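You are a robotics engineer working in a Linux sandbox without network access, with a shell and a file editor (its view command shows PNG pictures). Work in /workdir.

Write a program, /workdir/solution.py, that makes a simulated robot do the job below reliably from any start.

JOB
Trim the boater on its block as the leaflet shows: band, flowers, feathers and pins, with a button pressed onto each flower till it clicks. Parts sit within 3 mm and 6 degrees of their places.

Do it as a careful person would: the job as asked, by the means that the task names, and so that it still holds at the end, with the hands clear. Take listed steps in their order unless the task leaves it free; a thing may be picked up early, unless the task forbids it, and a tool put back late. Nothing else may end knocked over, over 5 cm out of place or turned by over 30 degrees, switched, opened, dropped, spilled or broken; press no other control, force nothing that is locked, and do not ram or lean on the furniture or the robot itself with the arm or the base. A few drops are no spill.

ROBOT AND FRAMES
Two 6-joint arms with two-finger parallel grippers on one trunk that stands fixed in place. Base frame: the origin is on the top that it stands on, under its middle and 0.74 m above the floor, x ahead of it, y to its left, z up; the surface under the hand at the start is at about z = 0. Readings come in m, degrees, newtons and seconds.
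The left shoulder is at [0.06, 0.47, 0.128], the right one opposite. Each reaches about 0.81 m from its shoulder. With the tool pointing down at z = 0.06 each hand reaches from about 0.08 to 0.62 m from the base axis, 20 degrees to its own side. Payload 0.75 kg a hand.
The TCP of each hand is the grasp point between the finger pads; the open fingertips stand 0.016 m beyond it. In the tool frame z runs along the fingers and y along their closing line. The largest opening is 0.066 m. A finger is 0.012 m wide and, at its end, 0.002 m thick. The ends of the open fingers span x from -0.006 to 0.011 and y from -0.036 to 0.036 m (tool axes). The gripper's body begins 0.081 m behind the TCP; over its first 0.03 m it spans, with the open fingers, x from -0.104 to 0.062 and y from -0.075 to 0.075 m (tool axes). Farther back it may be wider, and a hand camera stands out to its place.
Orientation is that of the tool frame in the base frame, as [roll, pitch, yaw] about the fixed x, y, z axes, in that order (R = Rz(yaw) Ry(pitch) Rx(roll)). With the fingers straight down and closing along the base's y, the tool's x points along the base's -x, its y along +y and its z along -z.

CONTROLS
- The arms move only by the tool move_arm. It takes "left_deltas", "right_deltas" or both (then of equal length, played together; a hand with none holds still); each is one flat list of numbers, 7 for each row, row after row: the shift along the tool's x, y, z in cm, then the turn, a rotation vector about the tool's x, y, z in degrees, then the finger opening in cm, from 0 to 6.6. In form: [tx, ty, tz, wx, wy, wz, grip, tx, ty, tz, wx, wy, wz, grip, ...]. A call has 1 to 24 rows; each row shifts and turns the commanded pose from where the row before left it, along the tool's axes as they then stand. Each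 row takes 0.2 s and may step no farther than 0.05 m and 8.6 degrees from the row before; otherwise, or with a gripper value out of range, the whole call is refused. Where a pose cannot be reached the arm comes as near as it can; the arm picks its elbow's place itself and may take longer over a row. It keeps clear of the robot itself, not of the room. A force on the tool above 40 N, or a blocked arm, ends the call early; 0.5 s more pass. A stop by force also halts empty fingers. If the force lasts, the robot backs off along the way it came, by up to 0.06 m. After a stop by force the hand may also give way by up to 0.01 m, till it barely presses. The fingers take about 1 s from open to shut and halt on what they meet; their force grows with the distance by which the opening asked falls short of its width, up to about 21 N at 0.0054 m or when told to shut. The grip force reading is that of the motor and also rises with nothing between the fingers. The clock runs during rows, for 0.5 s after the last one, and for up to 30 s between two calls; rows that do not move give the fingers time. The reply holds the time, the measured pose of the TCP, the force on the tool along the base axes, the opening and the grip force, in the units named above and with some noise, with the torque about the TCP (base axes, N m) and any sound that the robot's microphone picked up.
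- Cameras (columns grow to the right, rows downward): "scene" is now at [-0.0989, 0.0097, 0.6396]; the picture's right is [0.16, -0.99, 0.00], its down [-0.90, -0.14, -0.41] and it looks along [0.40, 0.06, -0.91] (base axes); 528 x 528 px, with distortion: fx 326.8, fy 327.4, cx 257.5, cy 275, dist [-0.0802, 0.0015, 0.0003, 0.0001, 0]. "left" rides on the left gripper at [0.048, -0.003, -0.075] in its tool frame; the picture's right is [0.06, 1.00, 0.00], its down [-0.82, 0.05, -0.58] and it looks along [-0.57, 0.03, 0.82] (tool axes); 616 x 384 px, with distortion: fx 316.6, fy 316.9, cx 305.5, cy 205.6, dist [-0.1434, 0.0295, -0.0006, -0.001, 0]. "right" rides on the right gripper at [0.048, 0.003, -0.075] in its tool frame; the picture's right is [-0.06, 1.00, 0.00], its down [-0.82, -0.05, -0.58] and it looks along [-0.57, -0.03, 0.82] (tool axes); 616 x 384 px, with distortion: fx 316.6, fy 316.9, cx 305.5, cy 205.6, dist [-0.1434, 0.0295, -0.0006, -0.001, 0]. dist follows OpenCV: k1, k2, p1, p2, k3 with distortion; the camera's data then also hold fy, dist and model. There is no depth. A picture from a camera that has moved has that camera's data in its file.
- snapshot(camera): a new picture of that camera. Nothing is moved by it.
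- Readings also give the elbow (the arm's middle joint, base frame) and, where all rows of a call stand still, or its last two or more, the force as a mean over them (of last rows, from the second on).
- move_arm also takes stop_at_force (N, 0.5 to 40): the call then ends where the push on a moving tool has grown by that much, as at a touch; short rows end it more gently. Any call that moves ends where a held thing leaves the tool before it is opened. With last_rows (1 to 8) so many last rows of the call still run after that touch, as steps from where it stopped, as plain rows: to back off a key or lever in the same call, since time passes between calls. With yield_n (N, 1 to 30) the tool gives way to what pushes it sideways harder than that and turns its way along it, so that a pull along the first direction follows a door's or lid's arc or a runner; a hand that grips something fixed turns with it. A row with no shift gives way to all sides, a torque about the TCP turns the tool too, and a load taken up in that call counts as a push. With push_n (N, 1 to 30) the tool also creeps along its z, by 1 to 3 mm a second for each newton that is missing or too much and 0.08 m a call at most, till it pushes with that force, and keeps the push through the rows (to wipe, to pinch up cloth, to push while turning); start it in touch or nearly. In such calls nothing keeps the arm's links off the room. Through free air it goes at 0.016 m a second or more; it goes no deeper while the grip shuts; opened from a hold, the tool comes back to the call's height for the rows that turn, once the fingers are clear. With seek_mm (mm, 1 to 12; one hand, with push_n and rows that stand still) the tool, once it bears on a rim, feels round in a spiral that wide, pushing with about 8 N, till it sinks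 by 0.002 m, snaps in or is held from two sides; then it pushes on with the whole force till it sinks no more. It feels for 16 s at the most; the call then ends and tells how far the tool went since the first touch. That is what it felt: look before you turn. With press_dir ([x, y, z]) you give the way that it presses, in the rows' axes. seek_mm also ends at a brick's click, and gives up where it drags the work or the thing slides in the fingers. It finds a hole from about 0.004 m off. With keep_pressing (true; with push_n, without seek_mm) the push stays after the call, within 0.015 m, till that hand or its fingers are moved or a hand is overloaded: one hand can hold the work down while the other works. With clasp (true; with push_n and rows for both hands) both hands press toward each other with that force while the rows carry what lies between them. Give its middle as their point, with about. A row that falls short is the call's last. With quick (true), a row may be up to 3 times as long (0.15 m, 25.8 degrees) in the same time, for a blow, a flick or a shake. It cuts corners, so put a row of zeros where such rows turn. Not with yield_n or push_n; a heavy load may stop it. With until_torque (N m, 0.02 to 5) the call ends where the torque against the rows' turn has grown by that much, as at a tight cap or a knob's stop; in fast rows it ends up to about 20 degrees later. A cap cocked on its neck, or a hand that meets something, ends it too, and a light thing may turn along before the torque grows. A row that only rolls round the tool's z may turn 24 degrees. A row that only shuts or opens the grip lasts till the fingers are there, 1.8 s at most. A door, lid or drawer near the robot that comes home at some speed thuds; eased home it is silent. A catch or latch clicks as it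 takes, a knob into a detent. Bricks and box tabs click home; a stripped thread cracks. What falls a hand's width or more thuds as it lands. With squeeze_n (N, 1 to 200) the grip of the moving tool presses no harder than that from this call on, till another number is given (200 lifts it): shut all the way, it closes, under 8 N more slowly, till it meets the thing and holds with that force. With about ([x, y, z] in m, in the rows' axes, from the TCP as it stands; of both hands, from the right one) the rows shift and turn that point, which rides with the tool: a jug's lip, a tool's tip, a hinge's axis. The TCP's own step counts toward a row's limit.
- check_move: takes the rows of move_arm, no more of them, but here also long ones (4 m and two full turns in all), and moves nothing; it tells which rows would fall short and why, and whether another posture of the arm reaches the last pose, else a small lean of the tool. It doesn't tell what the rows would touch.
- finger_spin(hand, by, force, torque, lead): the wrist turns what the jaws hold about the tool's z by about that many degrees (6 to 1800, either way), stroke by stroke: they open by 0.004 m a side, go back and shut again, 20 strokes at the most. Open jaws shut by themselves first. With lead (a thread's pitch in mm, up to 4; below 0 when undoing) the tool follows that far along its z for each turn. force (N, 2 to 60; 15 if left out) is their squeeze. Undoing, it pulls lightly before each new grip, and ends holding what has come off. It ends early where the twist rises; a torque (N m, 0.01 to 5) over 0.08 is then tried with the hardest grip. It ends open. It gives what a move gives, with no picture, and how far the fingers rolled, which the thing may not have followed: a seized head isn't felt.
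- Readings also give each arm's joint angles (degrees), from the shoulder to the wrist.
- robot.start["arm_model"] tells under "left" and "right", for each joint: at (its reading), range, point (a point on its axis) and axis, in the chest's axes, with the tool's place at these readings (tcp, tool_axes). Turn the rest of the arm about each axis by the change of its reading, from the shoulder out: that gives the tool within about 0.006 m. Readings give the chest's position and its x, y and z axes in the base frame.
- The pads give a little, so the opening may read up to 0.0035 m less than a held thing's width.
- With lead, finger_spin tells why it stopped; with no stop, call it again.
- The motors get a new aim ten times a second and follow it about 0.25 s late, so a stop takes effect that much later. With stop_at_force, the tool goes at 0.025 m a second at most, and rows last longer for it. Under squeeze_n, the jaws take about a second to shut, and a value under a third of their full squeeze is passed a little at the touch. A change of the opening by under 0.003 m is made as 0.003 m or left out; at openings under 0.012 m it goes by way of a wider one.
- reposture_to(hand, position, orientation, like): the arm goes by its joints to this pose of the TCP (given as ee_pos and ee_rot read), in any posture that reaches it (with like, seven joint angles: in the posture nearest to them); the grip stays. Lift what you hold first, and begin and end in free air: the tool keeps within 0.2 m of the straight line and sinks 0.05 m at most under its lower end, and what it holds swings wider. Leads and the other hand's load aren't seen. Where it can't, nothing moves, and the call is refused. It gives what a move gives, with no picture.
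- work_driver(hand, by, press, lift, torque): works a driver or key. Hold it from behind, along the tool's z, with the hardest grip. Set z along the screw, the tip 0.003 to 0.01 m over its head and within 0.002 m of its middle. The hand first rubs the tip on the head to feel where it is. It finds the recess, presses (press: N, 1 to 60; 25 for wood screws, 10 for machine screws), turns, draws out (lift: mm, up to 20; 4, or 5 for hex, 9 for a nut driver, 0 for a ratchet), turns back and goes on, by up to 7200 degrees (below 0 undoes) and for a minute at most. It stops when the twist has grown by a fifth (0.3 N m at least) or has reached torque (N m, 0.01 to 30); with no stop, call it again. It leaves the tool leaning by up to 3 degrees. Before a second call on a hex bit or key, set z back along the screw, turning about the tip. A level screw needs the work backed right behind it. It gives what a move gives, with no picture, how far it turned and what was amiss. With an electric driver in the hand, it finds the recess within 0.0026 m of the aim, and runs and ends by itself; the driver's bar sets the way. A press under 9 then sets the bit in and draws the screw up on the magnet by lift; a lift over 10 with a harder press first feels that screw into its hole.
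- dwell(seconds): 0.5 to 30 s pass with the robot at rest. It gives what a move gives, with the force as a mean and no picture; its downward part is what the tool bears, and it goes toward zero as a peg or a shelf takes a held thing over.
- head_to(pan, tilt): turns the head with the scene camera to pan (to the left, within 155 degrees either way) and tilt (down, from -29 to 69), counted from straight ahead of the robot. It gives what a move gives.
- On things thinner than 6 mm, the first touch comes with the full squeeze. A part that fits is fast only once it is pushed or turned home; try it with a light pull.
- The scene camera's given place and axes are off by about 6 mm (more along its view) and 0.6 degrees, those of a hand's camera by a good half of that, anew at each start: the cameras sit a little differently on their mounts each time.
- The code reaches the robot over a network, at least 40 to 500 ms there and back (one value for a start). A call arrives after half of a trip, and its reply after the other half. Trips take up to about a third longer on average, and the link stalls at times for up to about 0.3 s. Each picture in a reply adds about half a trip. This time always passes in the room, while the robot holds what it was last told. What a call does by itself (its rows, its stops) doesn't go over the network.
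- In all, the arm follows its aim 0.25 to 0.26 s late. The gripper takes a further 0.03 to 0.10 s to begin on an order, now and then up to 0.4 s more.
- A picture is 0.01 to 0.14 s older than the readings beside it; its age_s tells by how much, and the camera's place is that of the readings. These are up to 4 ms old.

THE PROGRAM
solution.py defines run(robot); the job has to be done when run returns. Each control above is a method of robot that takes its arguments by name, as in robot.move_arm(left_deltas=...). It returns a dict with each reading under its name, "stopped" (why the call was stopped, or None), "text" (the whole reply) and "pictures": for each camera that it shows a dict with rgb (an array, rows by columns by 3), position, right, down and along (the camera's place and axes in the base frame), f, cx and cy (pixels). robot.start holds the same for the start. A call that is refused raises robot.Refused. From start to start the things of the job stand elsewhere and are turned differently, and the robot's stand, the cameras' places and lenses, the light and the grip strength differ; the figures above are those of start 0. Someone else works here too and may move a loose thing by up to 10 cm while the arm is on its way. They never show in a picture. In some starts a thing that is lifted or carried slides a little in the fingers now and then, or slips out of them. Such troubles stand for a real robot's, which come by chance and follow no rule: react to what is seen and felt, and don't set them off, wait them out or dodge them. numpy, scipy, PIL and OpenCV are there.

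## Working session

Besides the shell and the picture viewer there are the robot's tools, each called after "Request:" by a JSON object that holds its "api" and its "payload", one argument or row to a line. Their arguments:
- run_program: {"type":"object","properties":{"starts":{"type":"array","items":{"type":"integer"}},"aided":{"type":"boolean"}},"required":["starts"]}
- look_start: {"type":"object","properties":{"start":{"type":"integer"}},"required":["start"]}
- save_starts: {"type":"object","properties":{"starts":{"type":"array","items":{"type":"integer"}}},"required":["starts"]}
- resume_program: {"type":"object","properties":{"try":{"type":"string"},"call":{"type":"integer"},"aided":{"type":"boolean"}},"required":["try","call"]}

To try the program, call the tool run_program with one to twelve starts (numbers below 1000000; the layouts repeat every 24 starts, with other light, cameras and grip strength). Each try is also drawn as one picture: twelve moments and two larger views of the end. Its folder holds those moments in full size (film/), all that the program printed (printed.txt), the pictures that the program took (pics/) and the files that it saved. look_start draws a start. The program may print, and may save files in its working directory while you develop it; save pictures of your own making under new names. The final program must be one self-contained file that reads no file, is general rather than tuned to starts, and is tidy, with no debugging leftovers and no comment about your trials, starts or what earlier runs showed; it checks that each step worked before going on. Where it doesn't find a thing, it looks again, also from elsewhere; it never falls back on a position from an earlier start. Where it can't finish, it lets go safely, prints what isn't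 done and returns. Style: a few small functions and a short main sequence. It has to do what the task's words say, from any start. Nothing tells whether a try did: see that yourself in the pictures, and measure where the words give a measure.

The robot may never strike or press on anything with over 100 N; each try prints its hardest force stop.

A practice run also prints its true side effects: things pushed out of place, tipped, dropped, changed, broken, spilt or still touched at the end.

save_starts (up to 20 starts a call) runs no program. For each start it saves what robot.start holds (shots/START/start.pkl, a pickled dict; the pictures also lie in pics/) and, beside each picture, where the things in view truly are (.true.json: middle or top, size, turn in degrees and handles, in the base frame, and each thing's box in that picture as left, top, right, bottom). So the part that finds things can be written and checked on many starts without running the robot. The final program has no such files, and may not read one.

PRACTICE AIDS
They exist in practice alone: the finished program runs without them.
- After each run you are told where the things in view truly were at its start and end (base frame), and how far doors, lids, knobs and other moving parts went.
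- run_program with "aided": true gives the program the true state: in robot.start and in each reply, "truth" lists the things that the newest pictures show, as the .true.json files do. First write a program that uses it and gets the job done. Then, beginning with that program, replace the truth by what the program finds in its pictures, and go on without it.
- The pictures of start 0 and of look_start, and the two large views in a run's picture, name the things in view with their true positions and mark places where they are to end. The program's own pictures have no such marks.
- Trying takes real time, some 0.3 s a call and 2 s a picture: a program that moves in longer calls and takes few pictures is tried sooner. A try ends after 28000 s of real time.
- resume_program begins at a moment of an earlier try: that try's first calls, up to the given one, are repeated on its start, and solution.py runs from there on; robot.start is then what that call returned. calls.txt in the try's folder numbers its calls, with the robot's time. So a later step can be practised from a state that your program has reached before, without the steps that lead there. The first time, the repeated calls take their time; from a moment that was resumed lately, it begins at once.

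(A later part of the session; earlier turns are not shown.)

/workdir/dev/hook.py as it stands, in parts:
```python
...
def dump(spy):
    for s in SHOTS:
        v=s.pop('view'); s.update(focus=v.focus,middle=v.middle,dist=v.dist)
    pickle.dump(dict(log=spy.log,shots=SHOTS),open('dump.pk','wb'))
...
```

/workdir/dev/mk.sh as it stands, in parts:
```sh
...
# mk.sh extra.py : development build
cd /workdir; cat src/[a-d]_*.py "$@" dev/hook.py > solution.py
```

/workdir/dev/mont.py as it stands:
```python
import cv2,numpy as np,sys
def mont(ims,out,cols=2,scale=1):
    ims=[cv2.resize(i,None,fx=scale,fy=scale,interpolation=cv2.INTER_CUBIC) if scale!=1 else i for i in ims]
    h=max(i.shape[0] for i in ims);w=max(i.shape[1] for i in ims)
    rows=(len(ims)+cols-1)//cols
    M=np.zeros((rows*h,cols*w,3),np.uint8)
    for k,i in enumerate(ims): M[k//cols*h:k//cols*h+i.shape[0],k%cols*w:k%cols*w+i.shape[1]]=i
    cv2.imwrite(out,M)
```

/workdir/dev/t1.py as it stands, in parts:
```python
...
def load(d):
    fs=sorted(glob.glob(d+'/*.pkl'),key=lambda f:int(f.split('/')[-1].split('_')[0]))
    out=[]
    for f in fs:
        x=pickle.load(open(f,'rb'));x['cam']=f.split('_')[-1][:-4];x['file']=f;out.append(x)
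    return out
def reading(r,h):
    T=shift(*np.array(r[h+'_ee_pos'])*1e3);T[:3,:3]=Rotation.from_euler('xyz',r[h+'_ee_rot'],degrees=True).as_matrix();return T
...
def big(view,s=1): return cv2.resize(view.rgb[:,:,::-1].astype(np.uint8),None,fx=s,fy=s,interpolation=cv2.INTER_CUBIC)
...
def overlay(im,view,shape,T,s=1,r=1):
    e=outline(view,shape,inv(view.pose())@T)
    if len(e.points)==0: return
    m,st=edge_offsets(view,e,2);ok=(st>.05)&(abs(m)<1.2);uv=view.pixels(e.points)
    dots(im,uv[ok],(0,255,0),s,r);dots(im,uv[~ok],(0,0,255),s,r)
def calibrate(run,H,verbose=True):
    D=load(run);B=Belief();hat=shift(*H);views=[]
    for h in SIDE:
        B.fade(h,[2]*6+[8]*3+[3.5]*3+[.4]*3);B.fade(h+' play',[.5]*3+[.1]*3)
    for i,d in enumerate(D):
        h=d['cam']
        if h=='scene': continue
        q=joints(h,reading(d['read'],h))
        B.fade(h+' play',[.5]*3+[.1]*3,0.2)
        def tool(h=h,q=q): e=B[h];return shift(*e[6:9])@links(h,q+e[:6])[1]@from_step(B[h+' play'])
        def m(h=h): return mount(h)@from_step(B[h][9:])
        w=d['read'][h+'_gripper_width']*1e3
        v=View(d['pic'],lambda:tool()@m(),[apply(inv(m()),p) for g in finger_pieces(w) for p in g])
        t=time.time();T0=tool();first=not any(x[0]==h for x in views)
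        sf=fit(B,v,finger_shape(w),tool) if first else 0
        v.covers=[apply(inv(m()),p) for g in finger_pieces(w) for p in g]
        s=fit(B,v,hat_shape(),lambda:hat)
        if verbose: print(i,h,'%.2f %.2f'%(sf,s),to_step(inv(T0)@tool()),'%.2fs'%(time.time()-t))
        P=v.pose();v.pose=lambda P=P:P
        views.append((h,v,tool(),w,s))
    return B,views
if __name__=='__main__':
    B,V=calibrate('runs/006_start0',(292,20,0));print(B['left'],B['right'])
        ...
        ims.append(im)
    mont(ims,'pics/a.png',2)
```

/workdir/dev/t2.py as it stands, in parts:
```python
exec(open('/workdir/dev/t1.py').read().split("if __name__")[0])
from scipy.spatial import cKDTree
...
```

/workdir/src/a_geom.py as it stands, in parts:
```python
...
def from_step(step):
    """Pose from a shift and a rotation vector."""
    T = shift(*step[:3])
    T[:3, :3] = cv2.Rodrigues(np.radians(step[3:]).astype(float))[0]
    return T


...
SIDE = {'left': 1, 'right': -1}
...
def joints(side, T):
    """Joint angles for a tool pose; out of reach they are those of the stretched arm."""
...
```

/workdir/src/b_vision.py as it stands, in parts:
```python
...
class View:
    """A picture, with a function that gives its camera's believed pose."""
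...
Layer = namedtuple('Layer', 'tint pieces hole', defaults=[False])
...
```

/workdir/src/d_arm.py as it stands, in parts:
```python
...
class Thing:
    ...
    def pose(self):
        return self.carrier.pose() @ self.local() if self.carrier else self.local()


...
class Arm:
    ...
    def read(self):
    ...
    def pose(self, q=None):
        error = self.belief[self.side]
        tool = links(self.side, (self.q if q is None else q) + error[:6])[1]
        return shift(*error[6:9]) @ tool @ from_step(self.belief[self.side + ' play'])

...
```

Request:
{"api": "run_program", "payload": {
  "starts": [0],
  "aided": true
}}

```text
start 0: the program ran to its end; ended at 318 s after 279 calls; force stops 1, the hardest at 42 N; side effects: none; picture: runs/009_start0/film.png
truly, at the start (base frame, m): navy hat band middle [0.162, 0.279, 0.013], turned -178.0 degrees; green feather middle [0.352, 0.391, 0.07], turned -83.0 degrees; pearl hat pin middle [0.362, 0.292, 0.038], turned -83.0 degrees; purple feather middle [0.358, 0.341, 0.07], turned -83.0 degrees; pearl hat pin middle [0.368, 0.242, 0.038], turned -83.0 degrees; red felt flower middle [0.157, -0.089, 0.006], turned -156.0 degrees; yellow felt flower middle [0.096, 0.114, 0.006], turned -107.0 degrees; pink felt flower middle [0.046, -0.182, 0.006], turned -106.0 degrees; blue felt flower middle [0.196, -0.249, 0.006], turned 85.0 degrees; gilt press button middle [0.227, -0.194, 0.007], turned 107.0 degrees; gilt press button middle [0.267, -0.234, 0.007], turned -24.0 degrees; gilt press button middle [0.379, -0.23, 0.007], turned 63.0 degrees; gilt press button middle [0.291, -0.19, 0.007], turned 103.0 degrees; plain boater middle [0.292, 0.02, 0.055], turned -90.0 degrees;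 leaflet middle [0.537, -0.153, 0.133], turned -92.0 degrees; feather holder middle [0.359, 0.316, 0.014], turned -83.0 degrees
truly, at the end (base frame, m): navy hat band middle [0.293, 0.016, 0.038], turned -90.0 degrees; green feather middle [0.352, 0.391, 0.07], turned -83.0 degrees; pearl hat pin middle [0.362, 0.292, 0.038], turned -83.0 degrees; purple feather middle [0.358, 0.341, 0.07], turned -83.0 degrees; pearl hat pin middle [0.368, 0.242, 0.038], turned -83.0 degrees; red felt flower middle [0.157, -0.089, 0.006], turned -156.0 degrees; yellow felt flower middle [0.096, 0.114, 0.006], turned -107.0 degrees; pink felt flower middle [0.196, -0.015, 0.031], turned -85.0 degrees; blue felt flower middle [0.232, -0.07, 0.031], turned 94.0 degrees; gilt press button middle [0.215, -0.007, 0.042], turned 126.0 degrees; gilt press button middle [0.237, -0.048, 0.04], turned -33.0 degrees; gilt press button middle [0.379, -0.23, 0.007], turned 63.0 degrees; gilt press button middle [0.291, -0.19, 0.007], turned 103.0 degrees; long brim piece middle [0.29, -0.47, 0.012], turned 0.0 degrees; short brim piece middle [0.29, -0.55, 0.012], turned 90.0 degrees; short brim piece middle [0.29, -0.39, 0.012], turned 90.0 degrees
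258 right button1 hat 0.80 it 0.15 moved [ 0.  0.  0.  0. -0.  0.] at [234.5 -64.9  42.7   1.3  -1.4  25.2] true (array([239., -50.,  41.]), -40.0, 153)
 see 262 right button1 hat 0.64 it 0.38 moved [ 0. -0.  0.  0.  0.  0.] at [234.5 -64.9  42.7   1.3  -1.4  25.2] true (array([239., -50.,  41.]), -40.0, 153)
 press [-1.1  0.7 -0.5 -0.   0.2  0.3] [0.2, 0.9, 3.1]
 see 264 right button1 hat 0.00 it 0.00 moved [ 0. -0.  0.  0.  0.  0.] at [234.5 -64.9  42.7   1.3  -1.4  25.2] true (array([239., -50.,  41.]), -40.0, 153)
 press [-0.2  0.2  6.1  0.1  0.1  0.3] [1.3, 2.3, 1.5]
 see 266 right button1 hat 0.00 it 0.00 moved [ 0. -0.  0.  0.  0.  0.] at [234.5 -64.9  42.7   1.3  -1.4  25.2] true (array([239., -50.,  41.]), -40.0, 153)
 press [-0.   0.2  8.4 -0.1 -0.1  0.2] [1.5, 2.2, 5.6]
 see 268 right button1 hat 0.00 it 0.00 moved [ 0. -0.  0.  0.  0.  0.] at [234.5 -64.9  42.7   1.3  -1.4  25.2] true (array([239., -49.,  41.]), -40.0, 153)
 press [-1.8  0.3  8.3 -0.  -0.7 -0.1] [0.3, -0.4, 14.3]
 see 270 right button1 hat 0.00 it 0.00 moved [ 0. -0.  0.  0.  0.  0.] at [234.5 -64.9  42.7   1.3  -1.4  25.2] true (array([238., -48.,  40.]), -34.0, 175)
 press [-2.1  0.3  8.5 -0.2 -0.8  0. ] [-2.2, -5.3, 23.8]
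 see 272 right button1 hat 0.00 it 0.43 moved [ 0. -0.  0.  0.  0.  0.] at [234.5 -64.9  42.7   1.3  -1.4  25.2] true (array([238., -48.,  40.]), -34.0, 176)
 press [-2.1  0.4  8.5 -0.4 -1.3 -0. ] [-3.3, -7.7, 33.1]
 see 274 right button1 hat 0.00 it 0.00 moved [ 0. -0.  0.  0.  0.  0.] at [234.5 -64.9  42.7   1.3  -1.4  25.2] true (array([237., -48.,  40.]), -34.0, 176)
  [275] move_arm stopped in row 9 (right hand): the force on the tool passed its limit at 42 N (the readings are from after the stop); the commanded pose is now the measured one stops so far: 1, the hardest at 42 N | stopped in row 9 (right hand): the force on the tool passed its limit at 42 N (the readings are from after the stop); the commanded pose is now the measured one
 press [-2.1  0.3  7.9 -0.3 -1.7  0.1] [-1.0, -1.5, -0.7]
 see 276 right button1 hat 0.00 it 0.00 moved [ 0. -0.  0.  0.  0.  0.] at [234.5 -64.9  42.7   1.3  -1.4  25.2] true (array([238., -48.,  40.]), -33.0, 174)
  [277] move_arm None stops so far: 1, the hardest at 42 N
 see 278 right button1 hat 0.84 it 0.26 moved [-0.  0.  0. -0.  0. -0.] at [234.5 -64.9  42.7   1.3  -1.4  25.2] true (array([237., -48.,  40.]), -33.0, 174)
  [279] move_arm None stops so far: 1, the hardest at 42 N
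calls 279 pictures 69 time 317.6
```

```bash
cd /workdir; head -c 11000 runs/009_start0/printed.txt | cut -c1-210; ls runs/009_start0/pics | head -5
```

```text
calib right 0.99 0.96 [-2.2 -1.1 -1.9  0.8 -0.8 -2.9]
calib right 1.00 1.00 [ 0.3 -0.4 -0.2  0.3 -0.4  0.2]
calib right 0.95 0.97 [-0.9  1.1  0.9 -0.4 -0.  -0.2]
calib left 0.99 1.00 [ 1.1  1.6 -2.3  1.6  0.  -0.3]
calib left 1.00 0.97 [ 0.4 -0.1 -0.8 -0.1 -0.4 -0.3]
calib left 0.98 0.99 [ 0.5 -1.   0.3  0.2  0.1 -0.1]
 see 17 left band hat 0.00 it 0.93 moved [-0.7  0.7  0.   0.   0.  -0.2] at [ 166.3  278.5    0.     0.    -0.  -178.2] true (array([162., 279.,  13.]), -178.0, 0)
 see 21 left band hat 0.00 it 0.85 moved [-0.1 -0.   0.  -0.   0.   0. ] at [ 166.3  278.5    0.     0.    -0.  -178.1] true (array([162., 279.,  13.]), -178.0, 0)
 down [-1.4  1.3 -0.3 -0.2 -0.3 -0.1]
 settled [-0.3  0.1  0.6 -0.1 -0.2 -0.1] 3
 see 33 left band hat 0.00 it 0.82 moved [-0.1  0.1  0.   0.   0.   0. ] at [ 166.5  278.5    0.     0.    -0.  -178.1] true (array([162., 279.,  13.]), -178.0, 0)
 width 48.2 21.0 [-0.6 -0.   1.1  0.  -0.1 -0.1]
 see 36 left band hat 0.97 it 0.82 moved [ 0.2 -0.1 -0.4 -0.   0.1 -0.1] at [ 166.7  280.8  102.     0.9    0.  -178.6] true (array([164., 282., 115.]), -179.0, 1)
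 width 48.2
 see 39 right band hat 0.81 it 0.76 moved [-1.9  0.3  0.2 -0.1  0.2 -0.1] at [289.8  18.8 103.7   0.    0.7 -90.1] true (array([289.,  14., 115.]), -90.0, 1)
 see 40 right band hat 0.83 it 0.88 moved [-0.   0.2 -0.2 -0.1  0.  -0. ] at [290.   19.  103.6   0.    0.8 -90.1] true (array([289.,  14., 115.]), -90.0, 1)
 see 42 left band hat 0.97 it 0.83 moved [ 0.   0.1 -0.   0.  -0.   0. ] at [294.9  19.9 115.5   0.5   0.4 -89.6] true (array([295.,  16., 127.]), -89.0, 0)
 see 45 left band hat 0.97 it 0.82 moved [ 0.  0. -0.  0. -0.  0.] at [291.8  19.9 100.8  -0.   -0.3 -90.1] true (array([292.,  17., 112.]), -90.0, 0)
 hover [-0.2  0.1  0.4 -0.   0.   0.1] 4
 see 50 left band hat 0.96 it 0.81 moved [ 0.  0. -0.  0.  0.  0.] at [291.8  19.9  92.8   0.   -0.  -90.1] true (array([292.,  17., 104.]), -90.0, 0)
 lowered [ 1.3  1.2  1.4  0.  -0.5  0.1] [0.8, -1.4, 3.6]
 see 52 left band hat 0.00 it 0.61 moved [ 0.  0. -0. -0. -0. -0.] at [293.2  18.6  28.6  -0.4  -0.5 -89.9] true (array([292.,  15.,  40.]), -90.0, 1)
 see 53 right band hat 0.98 it 0.32 moved [-0.  0.  0. -0. -0.  0.] at [293.2  18.6  28.6  -0.4  -0.4 -89.9] true (array([292.,  15.,  40.]), -90.0, 1)
 see 57 left band hat 0.97 it 0.47 moved [-0. -0.  0. -0. -0. -0.] at [293.2  18.6  28.6  -0.4  -0.4 -89.9] true (array([292.,  15.,  38.]), -90.0, 0)
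 see 58 right band hat 0.98 it 0.32 moved [ 0.  0.  0. -0. -0.  0.] at [293.2  18.6  28.6  -0.4  -0.4 -89.9] true (array([292.,  15.,  38.]), -90.0, 0)
 see 62 right pink hat 0.53 it 0.98 moved [ 2.5  3.5  0.   0.   0.  -0.1] at [  48.7 -185.4    0.     0.    -0.  -106.1] true (array([  46., -182.,    6.]), -106.0, 0)
 see 66 right pink hat 0.11 it 0.89 moved [-0.2 -0.   0.   0.   0.  -0. ] at [  48.7 -185.2    0.     0.    -0.  -106.2] true (array([  46., -182.,    6.]), -106.0, 0)
 down [ 0.3 -0.7  1.5  0.4  0.1 -0.1]
 settled [ 0.3  0.3 -0.9  0.4  0.   0. ] 3
 see 75 right pink hat 0.00 it 0.83 moved [-0. -0.  0.  0.  0. -0.] at [  48.6 -185.2    0.     0.    -0.  -106.2] true (array([  46., -182.,    6.]), -106.0, 0)
 width 32.599999999999994 18.6 [ 0.5  1.3 -0.5  0.3  0.1 -0.2]
 see 78 right pink hat 0.00 it 0.38 moved [ 0.  0.  0. -0. -0.  0.] at [  48.1 -187.5   59.4    0.4    0.6 -106.2] true (array([  45., -183.,   65.]), -105.0, 1)
 width 32.2
 see 80 right pink hat 0.91 it 0.37 moved [ 0.  0.  0. -0.  0. -0.] at [196.2 -16.1  72.6  -0.3   0.3 -90.1] true (array([196., -15.,  75.]), -89.0, 1)
 see 89 right pink hat 0.82 it 0.40 moved [ 0. -0. -0.  0. -0.  0.] at [197.3 -15.7  54.1   0.2  -0.5 -89.8] true (array([197., -15.,  56.]), -88.0, 0)
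 hover [-1.1  1.   0.1 -0.2 -0.  -0.1] 8
 see 98 right pink hat 0.80 it 0.41 moved [ 0. -0.  0.  0.  0.  0.] at [197.  -12.9  49.3   0.2   0.2 -89.9] true (array([197., -12.,  51.]), -88.0, 0)
 lowered [-3.5  3.9 16.   0.9  1.7  0.2] [-1.2, -3.9, 27.3]
 see 100 right pink hat 0.00 it 0.41 moved [-0.  0.  0. -0. -0.  0.] at [200.2 -10.7  43.2   2.1   0.6 -89.8] true (array([199., -10.,  48.]), -88.0, 3)
 see 104 right pink hat 0.94 it 0.26 moved [-0.  0.  0.  0. -0.  0.] at [200.2 -10.7  43.2   2.1   0.6 -89.8] true (array([197., -16.,  31.]), -83.0, 0)
 see 107 right button0 hat 0.91 it 1.00 moved [ 1.4  2.3 -0.  -0.  -0.   0. ] at [ 228.4 -191.7   -0.    -0.    -0.     0. ] true (array([ 227., -194.,    7.]), 107.0, 0)
 see 113 right button0 hat 1.00 it 1.00 moved [ 0. -0. -0.  0. -0.  0.] at [ 228.5 -191.6   -0.     0.    -0.     0. ] true (array([ 227., -194.,    7.]), 107.0, 0)
 down [-1.6  0.4 -1.2 -0.4 -0.   0.1]
 settled [ 0.4 -0.2  0.3  0.1  0.1 -0.3] 6
 see 124 right button0 hat 0.00 it 0.71 moved [ 0.  -0.1 -0.  -0.  -0.  -0. ] at [ 228.5 -191.7   -0.    -0.    -0.     0. ] true (array([ 227., -194.,    7.]), 107.0, 0)
 width 16.6 20.6 [-0.1  0.5 -1.1  0.2  0.2 -0.3]
 see 127 right button0 hat 0.51 it 1.00 moved [ 0.1  0.7  0.5  0.7 -0.9 -0. ] at [ 228.6 -191.8   61.5    1.2   -1.    -0.6] true (array([ 228., -193.,   69.]), 106.0, 0)
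 width 16.6
 see 131 right button0 hat 0.86 it 0.60 moved [ 0.1 -0.  -0.2 -0.3 -0.1 -0.4] at [196.5 -16.1  69.5  -0.7  -0.  -11.3] true (array([197., -17.,  76.]), 96.0, 1)
 see 135 right button0 hat 0.80 it 0.60 moved [ 0.2  0.1 -0.5 -0.   0.2  0.1] at [196.6 -13.2  55.4  -0.    0.2 -10.2] true (array([197., -14.,  62.]), 97.0, 1)
 hover [-0.  -0.3  0.3 -0.1  0.1 -0. ] 8
 see 144 right button0 hat 0.71 it 0.97 moved [ 0.   0.   0.1  0.2 -0.3  0.2] at [196.1 -14.3  49.1   0.2  -0.3 -10.1] true (array([196., -15.,  56.]), 97.0, 1)
 lowered [ 0.1  3.6  6.4  1.  -0.3 -0.4] [-0.3, 2.8, 12.7]
 see 146 right button0 hat 0.00 it 0.90 moved [ 0.1  0.1 -0.1  0.1 -0.1  0. ] at [197.1 -10.7  44.5   1.   -0.5 -10.7] true (array([197., -12.,  51.]), 95.0, 1)
 press [ 0.8  4.8  4.4  1.7 -0.1 -0.1] [0.1, -1.8, 11.6]
 see 148 right button0 hat 0.00 it 0.50 moved [ 0.1  0.  -0.2 -0.1 -0.2  0.1] at [198.   -9.7  42.4   1.5  -0.4 -10.4] true (array([198., -11.,  51.]), 91.0, 5)
 press [ 2.6  5.7  2.4  2.1 -0.2 -0.1] [0.5, 0.8, 12.6]
 see 150 right button0 hat 0.00 it 0.36 moved [ 0. -0.  0. -0.  0. -0.] at [199.9  -9.   40.6   2.   -0.4 -10.5] true (array([199., -10.,  51.]), 89.0, 12)
 press [ 4.6  7.3 -1.4  2.4 -0.5 -0.6] [2.2, 3.7, 13.9]
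 see 152 right button0 hat 0.00 it 0.07 moved [ 0.  0.  0. -0. -0. -0.] at [202.1  -7.8  36.8   2.4  -0.7 -10.9] true (array([202.,  -9.,  49.]), 90.0, 31)
 press [ 6.4  8.1 -5.2  2.7 -0.5 -0.7] [1.3, 1.1, 14.9]
 see 154 right button0 hat 0.00 it 0.11 moved [ 0.  0.  0.  0.  0. -0.] at [204.   -7.4  33.    2.6  -0.8 -11. ] true (array([205.,  -9.,  46.]), 92.0, 40)
 press [ 6.3  7.5 -6.6  2.6 -0.6 -0.6] [1.3, -3.8, 19.6]
 see 156 right button0 hat 0.00 it 0.14 moved [ 0. -0.  0. -0.  0.  0.] at [203.9  -8.   31.6   2.6  -0.8 -10.9] true (array([205.,  -9.,  45.]), 92.0, 42)
 see 160 right button0 hat 0.89 it 0.13 moved [0. 0. 0. 0. 0. 0.] at [203.9  -8.   31.6   2.6  -0.8 -10.9] true (array([215.,  -6.,  42.]), 120.0, 115)
 see 163 right blue hat 0.64 it 0.90 moved [ 2.1  1.3  0.  -0.  -0.  -0.1] at [ 194.9 -246.8    0.     0.    -0.    84.9] true (array([ 196., -249.,    6.]), 85.0, 0)
 see 170 right blue hat 0.52 it 0.93 moved [ 0.1 -0.   0.  -0.  -0.  -0.1] at [ 194.9 -246.8    0.     0.    -0.    84.9] true (array([ 196., -249.,    6.]), 85.0, 0)
 down [-1.5 -0.2  0.1 -0.2  0.3 -0.1]
 settled [ 1.5 -1.4  0.1  0.3  0.1 -0.3] 9
 see 185 right blue hat 0.00 it 0.96 moved [ 0.  -0.1  0.  -0.  -0.   0.1] at [ 195.  -246.8    0.    -0.    -0.    84.9] true (array([ 196., -249.,    6.]), 85.0, 0)
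 width 32.0 18.5 [ 1.3 -2.2  1.1  0.3  0.1 -0.4]
 see 188 right blue hat 0.32 it 0.36 moved [-0.  0.  0. -0.  0. -0.] at [ 193.7 -243.3   61.3    0.6   -0.1   84.3] true (array([ 197., -246.,   68.]), 86.0, 0)
 width 32.0
 see 190 right blue hat 0.82 it 0.36 moved [ 0. -0.  0.  0. -0.  0.] at [233.4 -70.8  73.3  -0.5   0.5  90.3] true (array([236., -72.,  76.]), 92.0, 1)
 see 193 right blue hat 0.71 it 0.39 moved [-0.  0.  0.  0.  0.  0.] at [231.4 -68.8  54.8  -0.4   0.1  90. ] true (array([234., -70.,  58.]), 91.0, 0)
 hover [-1.2 -0.4 -3.2  0.3 -0.2  0.1] 8
 see 202 right blue hat 0.71 it 0.37 moved [-0. -0.  0.  0. -0. -0.] at [232.5 -67.3  52.7  -0.3  -0.2  89.9] true (array([235., -69.,  56.]), 91.0, 0)
 lowered [ 2.4 -0.4 13.3 -0.2 -1.4  0.1] [-2.4, -5.4, 32.1]
 see 204 right blue hat 0.00 it 0.34 moved [ 0.  0.  0.  0.  0. -0.] at [231.8 -65.9  40.5   0.9  -1.3  90.1] true (array([233., -69.,  47.]), 93.0, 2)
 see 208 right blue hat 0.85 it 0.96 moved [-4.8  0.6 -8.3  0.1  1.3  3.8] at [231.3 -70.4  32.1   0.   -0.2  93.9] true (array([232., -70.,  31.]), 94.0, 0)
 see 211 right button1 hat 0.35 it 1.00 moved [ 0.5  1.1 -0.   0.  -0.   0. ] at [ 267.5 -232.9   -0.     0.    -0.     0. ] true (array([ 267., -234.,    7.]), -24.0, 0)
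 see 216 right button1 hat 0.00 it 1.00 moved [-0.  0. -0.  0. -0. -0.] at [ 267.5 -232.9   -0.     0.    -0.     0. ] true (array([ 267., -234.,    7.]), -24.0, 0)
 down [ 0.2  2.9 -1.4 -0.5  0.  -0.3]
 settled [ 0.7  1.   0.7 -0.2  0.   0.4] 9
 see 234 right button1 hat 0.00 it 0.65 moved [ 0.1 -0.1 -0.  -0.   0.   0. ] at [ 267.6 -233.    -0.    -0.    -0.     0. ] true (array([ 267., -234.,    7.]), -24.0, 0)
 width 16.9 20.7 [ 0.4  0.8  0.4 -0.7  0.1  0.4]
 see 237 right button1 hat 0.38 it 1.00 moved [-0.4  0.9 -0.1 -0.7  1.4 -0.2] at [ 266.3 -234.3   59.3   -1.4    1.1    0.4] true (array([ 267., -235.,   66.]), -24.0, 1)
 width 16.9
 see 241 right button1 hat 0.80 it 0.69 moved [ 0.2  0.1 -0.4 -0.   0.1  0.1] at [233.2 -65.1  75.8   0.1  -0.   25. ] true (array([234., -66.,  82.]), 0.0, 2)
 see 243 right button1 hat 0.69 it 0.43 moved [-0.  0.  0. -0.  0.  0.] at [231.6 -68.6  53.6   0.3  -0.2  25.3] true (array([232., -70.,  60.]), 1.0, 2)
 hover [-1.  -0.6 -1.1  0.1 -0.1 -0.3] 8
 see 252 right button1 hat 0.73 it 0.47 moved [-0.  0.  0. -0. -0. -0.] at [232.3 -68.1  50.4   0.   -0.1  25.8] true (array([232., -69.,  57.]), 1.0, 2)
 lowered [ 4.2  1.7  4.5  0.8 -1.2 -0.3] [1.6, 2.1, 10.8]
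 see 254 right button1 hat 0.00 it 0.83 moved [ 0.1  0.  -0.   0.2 -0.4 -0.1] at [234.5 -64.9  42.7   1.3  -1.4  25.2] true (array([234., -66.,  51.]), -5.0, 14)
 see 258 right button1 hat 0.80 it 0.15 moved [ 0.  0.  0.  0. -0.  0.] at [234.5 -64.9  42.7   1.3  -1.4  25.2] true (array([239., -50.,  41.]), -40.0, 153)
 see 262 right button1 hat 0.64 it 0.38 moved [ 0. -0.  0.  0.  0.  0.] at [234.5 -64.9  42.7   1.3  -1.4  25.2] true (array([239., -50.,  41.]), -40.0, 153)
 press [-1.1  0.7 -0.5 -0.   0.2  0.3] [0.2, 0.9, 3.1]
 see 264 right button1 hat 0.00 it 0.00 moved [ 0. -0.  0.  0.  0.  0.] at [234.5 -64.9  42.7   1.3  -1.4  25.2] true (array([239., -50.,  41.]), -40.0, 153)
 press [-0.2  0.2  6.1  0.1  0.1  0.3] [1.3, 2.3, 1.5]
 see 266 right button1 hat 0.00 it 0.00 moved [ 0. -0.  0.  0.  0.  0.] at [234.5 -64.9  42.7   1.3  -1.4  25.2] true (array([239., -50
000_left.json
000_left.png
000_right.json
000_right.png
000_scene.json
```

View /workdir/runs/009_start0/film.png

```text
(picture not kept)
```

```bash
cd /workdir; cat > dev/t4.py <<'EOF'
exec(open('/workdir/dev/t1.py').read().split("def calibrate")[0])
def rundir(a): return sorted(glob.glob(f'/workdir/runs/*{a}'))[-1] if not a.startswith('runs') else a
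def getdump(run): return pickle.load(open(run+'/dump.pk','rb'))
def shot_view(run,s):
    f=f"{run}/pics/{s['n']:03d}_{s['side']}.png"
    pic=dict(rgb=cv2.imread(f)[:,:,::-1],f=s['focus'][0],fy=s['focus'][1],cx=s['middle'][0],cy=s['middle'][1],dist=s['dist'])
    return View(pic,lambda:s.get('cam',np.eye(4)),s.get('covers',()))
def shots(run,ns,out='pics/a.png',cols=3,crop=None,k=1,marks=True):
    D=getdump(run);ims=[]
    for s in D['shots']:
        if s['n'] not in ns: continue
        v=shot_view(run,s);im=big(v,k)
        for f in s['fits'] if marks else []: overlay(im,v,[Layer(*l) for l in f['shape']],v.pose()@f['after'],k,.8)
        if crop: im=im[crop[1]*k:crop[3]*k,crop[0]*k:crop[2]*k].copy()
        cv2.putText(im,str(s['n'])+' '+' '.join('%.2f'%f['share'] for f in s['fits']),(3,14),0,.5,(0,255,255),1);ims.append(im)
    mont(ims,out,cols)
def jointlog(run):
    D=getdump(run);st=pickle.load(open('/workdir/shots/0/start.pkl','rb'));cmd={};prev={};out=[]
    last=None
    for n,name,kw,r in D['log']:
        if name!='move_arm': continue
        for h in SIDE:
            if h+'_deltas' in kw:
                if h not in cmd: cmd[h]=reading(last or st,h);prev[h]=(joints(h,cmd[h]),)*2
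                for row in np.reshape(kw[h+'_deltas'],(-1,7)): cmd[h]=cmd[h]@from_step(np.r_[row[:3]*10,row[3:6]])
                if r['stopped']: cmd[h]=reading(r,h)
                qc,qr=joints(h,cmd[h]),joints(h,reading(r,h))
                out.append((n,h,qc-prev[h][0],qr-prev[h][1],qc-qr,qr,len(kw[h+'_deltas'])//7));prev[h]=(qc,qr)
        last=r
    return out
if __name__=='__main__':
    run=rundir(sys.argv[1]);ns=[int(x) for x in sys.argv[2].split(',')]
    shots(run,ns,cols=int(sys.argv[3]) if len(sys.argv)>3 else 3,crop=eval(sys.argv[4]) if len(sys.argv)>4 else None,k=int(sys.argv[5]) if len(sys.argv)>5 else 1,marks=len(sys.argv)<7)
EOF
python3 -c "
exec(open('dev/t4.py').read().split('if __name__')[0])
np.set_printoptions(formatter={'float':lambda x:'%5.2f'%x})
for n,h,dc,dr,lag,q,k in jointlog('runs/009_start0'):
    if 79<=n<=99 or 189<=n<=203 or 215<=n<=233: print(n,k,'dcmd',dc,'dread',dr,'lag',lag)
"; python3 dev/t4.py 009_start0 52,57,58,75,78,98,124,127,144 3
```

```text
79 8 dcmd [-19.44 34.31 -49.30 -0.23 16.80 -35.58] dread [-19.40 32.77 -48.15  0.17 16.08 -35.60] lag [-0.28  1.35 -1.95  0.41  1.00 -0.77]
81 2 dcmd [ 0.55  1.28  2.24 -0.35 -3.22  0.63] dread [ 0.42  1.61  0.63 -0.09 -2.43 -0.03] lag [-0.15  1.02 -0.33  0.15  0.22 -0.12]
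82 2 dcmd [-0.55 -1.53  0.72 -0.26 -0.29  0.26] dread [-0.31 -0.08  0.76 -0.44 -0.24  0.30] lag [-0.39 -0.42 -0.37  0.33  0.17 -0.16]
83 2 dcmd [ 0.32 -0.24 -0.34  0.78 -0.04 -0.14] dread [ 0.02  0.02  0.01  0.61 -0.01  0.03] lag [-0.09 -0.69 -0.72  0.49  0.14 -0.32]
84 2 dcmd [ 0.21 -0.26 -0.45 -1.04 -0.03 -0.23] dread [ 0.10 -0.03 -0.48 -0.79  0.01 -0.05] lag [ 0.02 -0.92 -0.69  0.24  0.10 -0.51]
85 2 dcmd [-0.05 -0.23  1.08  0.95 -0.04 -0.06] dread [ 0.14 -0.25  0.11  0.67  0.09 -0.06] lag [-0.17 -0.89  0.28  0.52 -0.03 -0.51]
86 2 dcmd [-0.46  0.20  0.30 -0.92 -0.13  0.15] dread [-0.33 -0.02  0.17 -0.73 -0.01 -0.12] lag [-0.30 -0.67  0.41  0.33 -0.15 -0.24]
87 2 dcmd [ 0.52  0.42  0.12  1.01 -0.12  0.36] dread [ 0.26 -0.02  0.14  0.93  0.00  0.08] lag [-0.04 -0.23  0.39  0.41 -0.27  0.04]
88 2 dcmd [-0.24  0.64 -0.12 -1.12 -0.12  0.09] dread [-0.04 -0.00  0.37 -1.05 -0.32  0.07] lag [-0.24  0.42 -0.10  0.34 -0.06  0.06]
90 2 dcmd [-0.18  0.53  0.33  1.12 -0.78  0.03] dread [-0.19  0.60 -0.01  0.79 -0.10  0.25] lag [-0.24  0.35  0.24  0.66 -0.75 -0.17]
91 2 dcmd [ 0.40 -1.32  0.24 -0.87 -0.69 -0.62] dread [ 0.14 -0.04  0.12 -0.60 -1.19 -0.38] lag [ 0.03 -0.93  0.36  0.39 -0.25 -0.41]
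92 2 dcmd [-0.02 -0.15  0.11  0.93  1.01  0.55] dread [-0.03 -0.21  0.29  0.73  0.50  0.25] lag [ 0.04 -0.88  0.18  0.60  0.26 -0.11]
93 2 dcmd [ 0.05  0.79 -1.09 -1.00  0.01 -0.31] dread [ 0.04 -0.01  0.03 -0.62 -0.05  0.04] lag [ 0.04 -0.07 -0.94  0.21  0.32 -0.46]
94 2 dcmd [-0.07  0.61 -0.22  0.82  0.06 -0.30] dread [ 0.00  0.01 -0.59  0.49  0.43 -0.34] lag [-0.03  0.53 -0.57  0.54 -0.04 -0.42]
95 2 dcmd [-0.07  0.10  1.26 -0.87 -0.86  0.62] dread [ 0.00 -0.00  0.86 -0.61 -0.90  0.17] lag [-0.11  0.64 -0.17  0.27 -0.01  0.03]
96 2 dcmd [-0.08  0.10 -1.40  0.93  1.04  0.04] dread [ 0.04 -0.00 -1.04  0.46  1.09  0.42] lag [-0.22  0.74 -0.53  0.74 -0.06 -0.35]
97 2 dcmd [-0.19  0.11  1.43 -0.61 -1.05 -0.77] dread [-0.14  0.25  0.32 -0.03 -0.70 -0.55] lag [-0.27  0.60  0.58  0.16 -0.41 -0.56]
99 8 dcmd [ 0.30  1.62  2.35 -0.25 -3.75  0.61] dread [-0.05 -0.25  1.65 -0.54 -3.09 -0.02] lag [ 0.08  2.48  1.28  0.45 -1.07  0.07]
189 7 dcmd [ 8.17 30.54 -40.65 -1.14 11.57  2.69] dread [ 8.05 29.72 -40.81 -0.82 11.89  2.53] lag [-0.13  0.68 -0.51  0.15  0.10 -0.23]
191 2 dcmd [ 0.22  1.07  2.91  0.90 -4.19  0.43] dread [ 0.18  0.72  2.27  0.70 -3.86  0.46] lag [-0.09  1.03  0.14  0.35 -0.23 -0.26]
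192 2 dcmd [ 0.05  0.34 -1.13 -1.00  0.67 -0.14] dread [ 0.17  0.45 -0.27 -0.77  0.29  0.17] lag [-0.21  0.91 -0.72  0.12  0.15 -0.56]
194 2 dcmd [-0.46  0.35  1.50  0.96 -1.66 -0.53] dread [-0.27  0.35  0.59  0.46 -1.34 -0.48] lag [-0.39  0.91  0.19  0.62 -0.17 -0.61]
195 2 dcmd [ 0.40 -0.11  0.02 -0.47  0.68  0.64] dread [-0.00  0.03  0.01 -0.03  0.27  0.01] lag [ 0.01  0.76  0.20  0.19  0.24  0.01]
196 2 dcmd [ 0.17 -0.40  0.02 -0.30 -0.37  0.23] dread [ 0.03  0.03 -0.01 -0.08  0.10  0.06] lag [ 0.15  0.33  0.23 -0.03 -0.23  0.18]
197 2 dcmd [ 0.10 -0.69  0.03  0.09 -0.41  0.16] dread [ 0.36  0.05 -0.09 -0.31 -0.31  0.48] lag [-0.11 -0.42  0.35  0.37 -0.33 -0.14]
198 2 dcmd [-0.60 -0.28  0.12  0.86  0.52 -0.72] dread [-0.43 -0.10  0.11  0.63  0.27 -0.18] lag [-0.27 -0.59  0.35  0.60 -0.07 -0.68]
199 2 dcmd [ 0.51 -0.03  0.01 -0.90 -0.54 -0.14] dread [ 0.20  0.01 -0.02 -0.50 -0.18 -0.50] lag [ 0.04 -0.63  0.38  0.20 -0.43 -0.31]
200 2 dcmd [-0.07 -0.04  0.03  0.80  0.16  0.76] dread [ 0.05 -0.12  0.36  0.46 -0.25  0.66] lag [-0.07 -0.56  0.05  0.54 -0.02 -0.21]
201 2 dcmd [-0.22  0.64 -1.24 -0.86  0.67 -0.70] dread [-0.00 -0.04 -0.83 -0.59  0.79 -0.05] lag [-0.29  0.12 -0.36  0.27 -0.13 -0.86]
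203 9 dcmd [-0.21  2.75  3.50  0.91 -5.11 -0.22] dread [-0.17  0.28  2.10  0.73 -3.64 -0.65] lag [-0.33  2.59  1.04  0.46 -1.60 -0.42]
215 2 dcmd [ 0.50  1.73 -1.57 -0.80  0.80  0.32] dread [ 0.14  0.69 -0.98 -0.26  0.91 -0.08] lag [ 0.18  1.04 -0.49 -0.36 -0.16 -0.10]
217 2 dcmd [ 0.06  1.45  2.21  0.25 -3.74  0.37] dread [ 0.21  1.43  1.66 -0.09 -4.01  0.19] lag [ 0.04  1.07  0.06 -0.02  0.11  0.08]
218 2 dcmd [-0.45  0.00 -1.23  0.55  1.28  0.00] dread [-0.49  0.21 -0.59  0.73  1.34 -0.03] lag [ 0.08  0.86 -0.58 -0.20  0.05  0.11]
219 2 dcmd [ 0.66 -1.40  1.16 -1.19 -1.06  0.04] dread [ 0.78 -0.31  0.52 -1.27 -1.12  0.16] lag [-0.04 -0.23  0.06 -0.12  0.11 -0.02]
220 2 dcmd [-0.77  0.88 -1.17  1.29  1.07 -0.47] dread [-0.41  0.01 -0.38  0.77  1.10  0.02] lag [-0.40  0.64 -0.73  0.41  0.07 -0.50]
221 2 dcmd [-0.02  0.52  0.74 -0.38 -1.03 -0.22] dread [-0.29 -0.03  0.21  0.09 -1.15 -0.87] lag [-0.14  1.18 -0.20 -0.07  0.19  0.15]
222 2 dcmd [ 0.60  0.12 -0.67 -0.47  1.12  1.12] dread [ 0.47  0.16 -0.05 -0.45  0.96  1.27] lag [-0.00  1.14 -0.82 -0.10  0.36 -0.00]
223 2 dcmd [-0.54 -0.35 -0.11  0.87 -0.84 -0.95] dread [-0.16  0.02 -0.26  0.55 -0.01 -0.61] lag [-0.38  0.78 -0.67  0.23 -0.47 -0.35]
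224 2 dcmd [-0.04 -0.48  1.11 -0.88 -0.32  0.19] dread [-0.22 -0.03  0.48 -0.58 -0.81  0.23] lag [-0.21  0.33 -0.04 -0.07  0.02 -0.39]
225 3 dcmd [ 0.51  2.29  0.54  0.91 -1.90 -0.32] dread [ 0.38  1.41  0.41  0.93 -1.74 -0.66] lag [-0.08  1.21  0.10 -0.10 -0.14 -0.05]
226 2 dcmd [-0.55  0.14  0.15 -1.23 -0.17  0.89] dread [-0.45  0.35  0.00 -0.87 -0.12  0.73] lag [-0.18  1.00  0.24 -0.45 -0.19  0.11]
227 2 dcmd [ 0.58 -1.41  0.15  0.85 -0.05 -0.65] dread [ 0.71  0.01  0.04  0.00 -0.05  0.11] lag [-0.31 -0.42  0.35  0.40 -0.19 -0.65]
228 2 dcmd [-0.81 -0.22  0.11  0.25  0.00 -0.35] dread [-0.87 -0.36  0.31  0.58 -0.21 -0.76] lag [-0.25 -0.29  0.15  0.06  0.02 -0.24]
229 2 dcmd [ 0.74  1.17 -1.11 -0.94  0.71  0.81] dread [ 0.65 -0.05 -0.09 -0.64  0.31  0.68] lag [-0.16  0.93 -0.87 -0.24  0.43 -0.10]
230 2 dcmd [-0.59  0.36 -0.11  0.90 -0.40 -0.67] dread [-0.35  0.29 -0.43  0.37  0.03 -0.10] lag [-0.39  1.00 -0.55  0.28 -0.00 -0.67]
231 2 dcmd [ 0.33 -0.86  1.22 -0.36 -0.33 -0.16] dread [-0.06  0.02  0.18  0.10 -0.00 -0.43] lag [-0.00  0.12  0.48 -0.18 -0.33 -0.41]
232 2 dcmd [ 0.28 -0.56  0.14 -0.49 -0.12  0.66] dread [ 0.43 -0.31  0.28 -0.64 -0.11  0.36] lag [-0.15 -0.13  0.34 -0.02 -0.34 -0.11]
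233 2 dcmd [-0.61  1.39 -0.96  1.07 -0.01 -0.35] dread [-0.18  0.21 -0.01  0.73 -0.21  0.23] lag [-0.58  1.05 -0.61  0.32 -0.15 -0.69][ WARN:0@0.187] global loadsave.cpp:275 findDecoder imread_('/workdir/runs/009_start0/pics/057_left.png'): can't open/read file: check file path/integrity
Traceback (most recent call last):
  File "/workdir/dev/t4.py", line 33, in <module>
    shots(run,ns,cols=int(sys.argv[3]) if len(sys.argv)>3 else 3,crop=eval(sys.argv[4]) if len(sys.argv)>4 else None,k=int(sys.argv[5]) if len(sys.argv)>5 else 1,marks=len(sys.argv)<7)
    ~~~~~^^^^^^^^^^^^^^^^^^^^^^^^^^^^^^^^^^^^^^^^^^^^^^^^^^^^^^^^^^^^^^^^^^^^^^^^^^^^^^^^^^^^^^^^^^^^^^^^^^^^^^^^^^^^^^^^^^^^^^^^^^^^^^^^^^^^^^^^^^^^^^^^^^^^^^^^^^^^^^^^^^^^^^^^^^^^^^^
  File "/workdir/dev/t4.py", line 12, in shots
    v=shot_view(run,s);im=big(v,k)
  File "/workdir/dev/t4.py", line 6, in shot_view
    pic=dict(rgb=cv2.imread(f)[:,:,::-1],f=s['focus'][0],fy=s['focus'][1],cx=s['middle'][0],cy=s['middle'][1],dist=s['dist'])
                 ~~~~~~~~~~~~~^^^^^^^^^^
TypeError: 'NoneType' object is not subscriptable
```

View /workdir/pics/a.png

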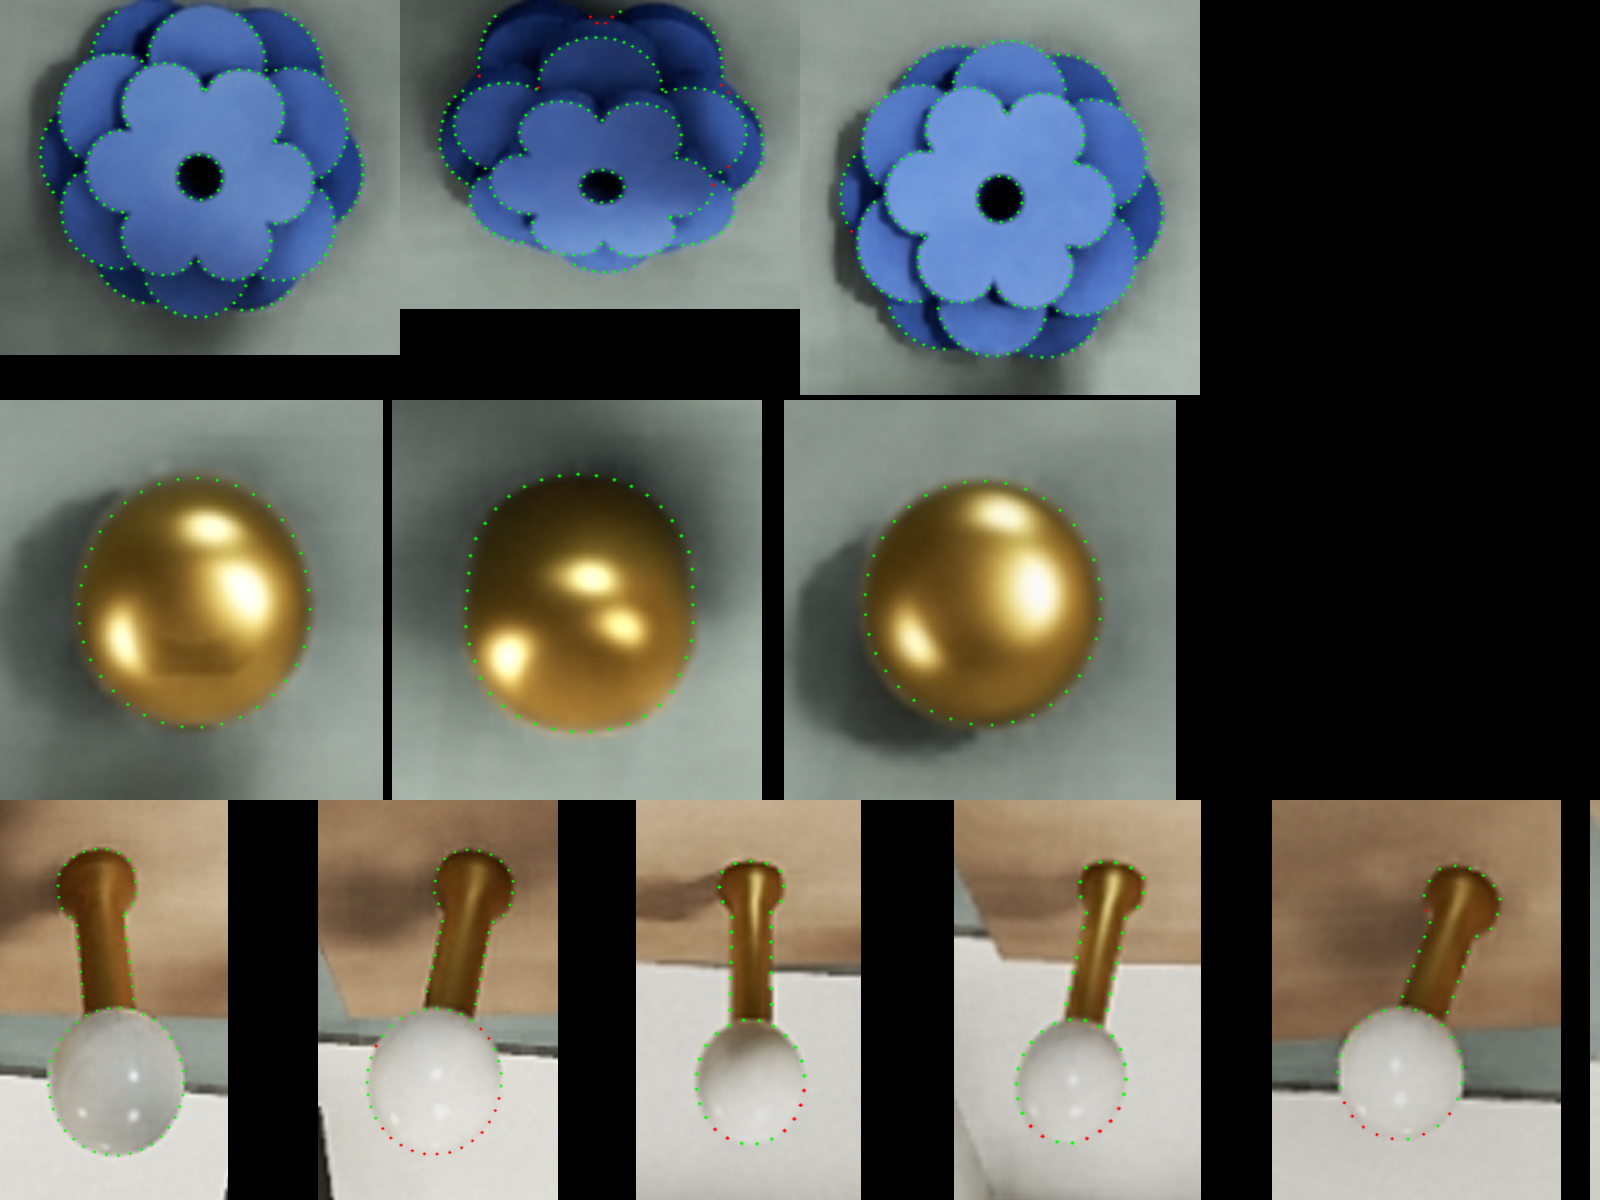

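```bash
cd /workdir; ls runs/009_start0/pics | grep png | tr '\n' ' '; python3 - <<'EOF'
s=open('dev/t4.py').read()
s=s.replace("""    pic=dict(rgb=cv2.imread(f)[:,:,::-1]""","""    pic=dict(rgb=cv2.imdecode(s['jpg'],1) if 'jpg' in s else cv2.imread(f)[:,:,::-1]""")
open('dev/t4.py','w').write(s)
s=open('dev/hook.py').read()
s=s.replace("s.update(focus=v.focus,","s.update(jpg=cv2.imencode('.jpg',v.rgb.astype(np.uint8),[cv2.IMWRITE_JPEG_QUALITY,96,cv2.IMWRITE_JPEG_SAMPLING_FACTOR,cv2.IMWRITE_JPEG_SAMPLING_FACTOR_444])[1],focus=v.focus,")
open('dev/hook.py','w').write(s)
EOF
du -sh runs/009_start0; df -h /workdir | tail -1
```

```text
000_left.png 000_right.png 000_scene.png 004_right.png 006_right.png 009_right.png 013_left.png 015_left.png 018_left.png 021_left.png 026_left.png 040_left.png 044_left.png 048_right.png 049_right.png 052_left.png 055_left.png 061_left.png 064_left.png 065_right.png 070_left.png 071_right.png 076_right.png 081_right.png 091_right.png 095_right.png 097_right.png 108_right.png 118_right.png 120_right.png 125_right.png 129_right.png 135_right.png 148_right.png 151_right.png 155_right.png 160_right.png 170_right.png 172_right.png 174_right.png 176_right.png 179_right.png 181_right.png 183_right.png 187_right.png 191_right.png 198_right.png 215_right.png 218_right.png 220_right.png 223_right.png 233_right.png 235_right.png 240_right.png 243_right.png 248_right.png 268_right.png 271_right.png 275_right.png 277_right.png 287_right.png 289_right.png 293_right.png 297_right.png 300_right.png 302_right.png 304_right.png 306_right.png 308_right.png 310_right.png 312_right.png 314_right.png 25M	runs/009_start0
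/dev/vda        252G  1.8G   80G   3% /
```

```bash
cd /workdir; python3 - <<'EOF'
s=open('dev/t4.py').read()
s=s.replace("""def getdump(run): return pickle.load(open(run+'/dump.pk','rb'))""","""def getdump(run):
    D=pickle.load(open(run+'/dump.pk','rb'));fs=sorted([f for f in glob.glob(run+'/pics/*.png') if '/000_' not in f],key=lambda f:int(f.split('/')[-1].split('_')[0]))
    fs=fs[len(fs)-len(D['shots']):] if len(fs)>=len(D['shots']) else fs
    for s,f in zip(D['shots'],fs): s['file']=f
    return D""").replace("""    f=f"{run}/pics/{s['n']:03d}_{s['side']}.png"\n""","    f=s['file']\n")
open('dev/t4.py','w').write(s)
s=open('dev/hook.py').read()
s=s.replace("jpg=cv2.imencode('.jpg',v.rgb.astype(np.uint8),[cv2.IMWRITE_JPEG_QUALITY,96,cv2.IMWRITE_JPEG_SAMPLING_FACTOR,cv2.IMWRITE_JPEG_SAMPLING_FACTOR_444])[1],","")
open('dev/hook.py','w').write(s)
EOF
sed -n 1,14p runs/009_start0/calls.txt | cut -c1-150; python3 dev/t4.py 009_start0 52,57,58,75,78,98,124,127,144 3 "(80,0,540,300)"
```

```text
1 2.8 s move_arm
2 5.3 s move_arm
3 5.4 s snapshot
4 8.4 s move_arm
5 8.5 s snapshot
6 13.3 s move_arm
7 13.4 s snapshot
8 17.7 s move_arm
9 21.6 s move_arm
10 21.7 s snapshot
11 24.6 s move_arm
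12 24.8 s snapshot
13 29.4 s move_arm
14 29.5 s snapshot
```

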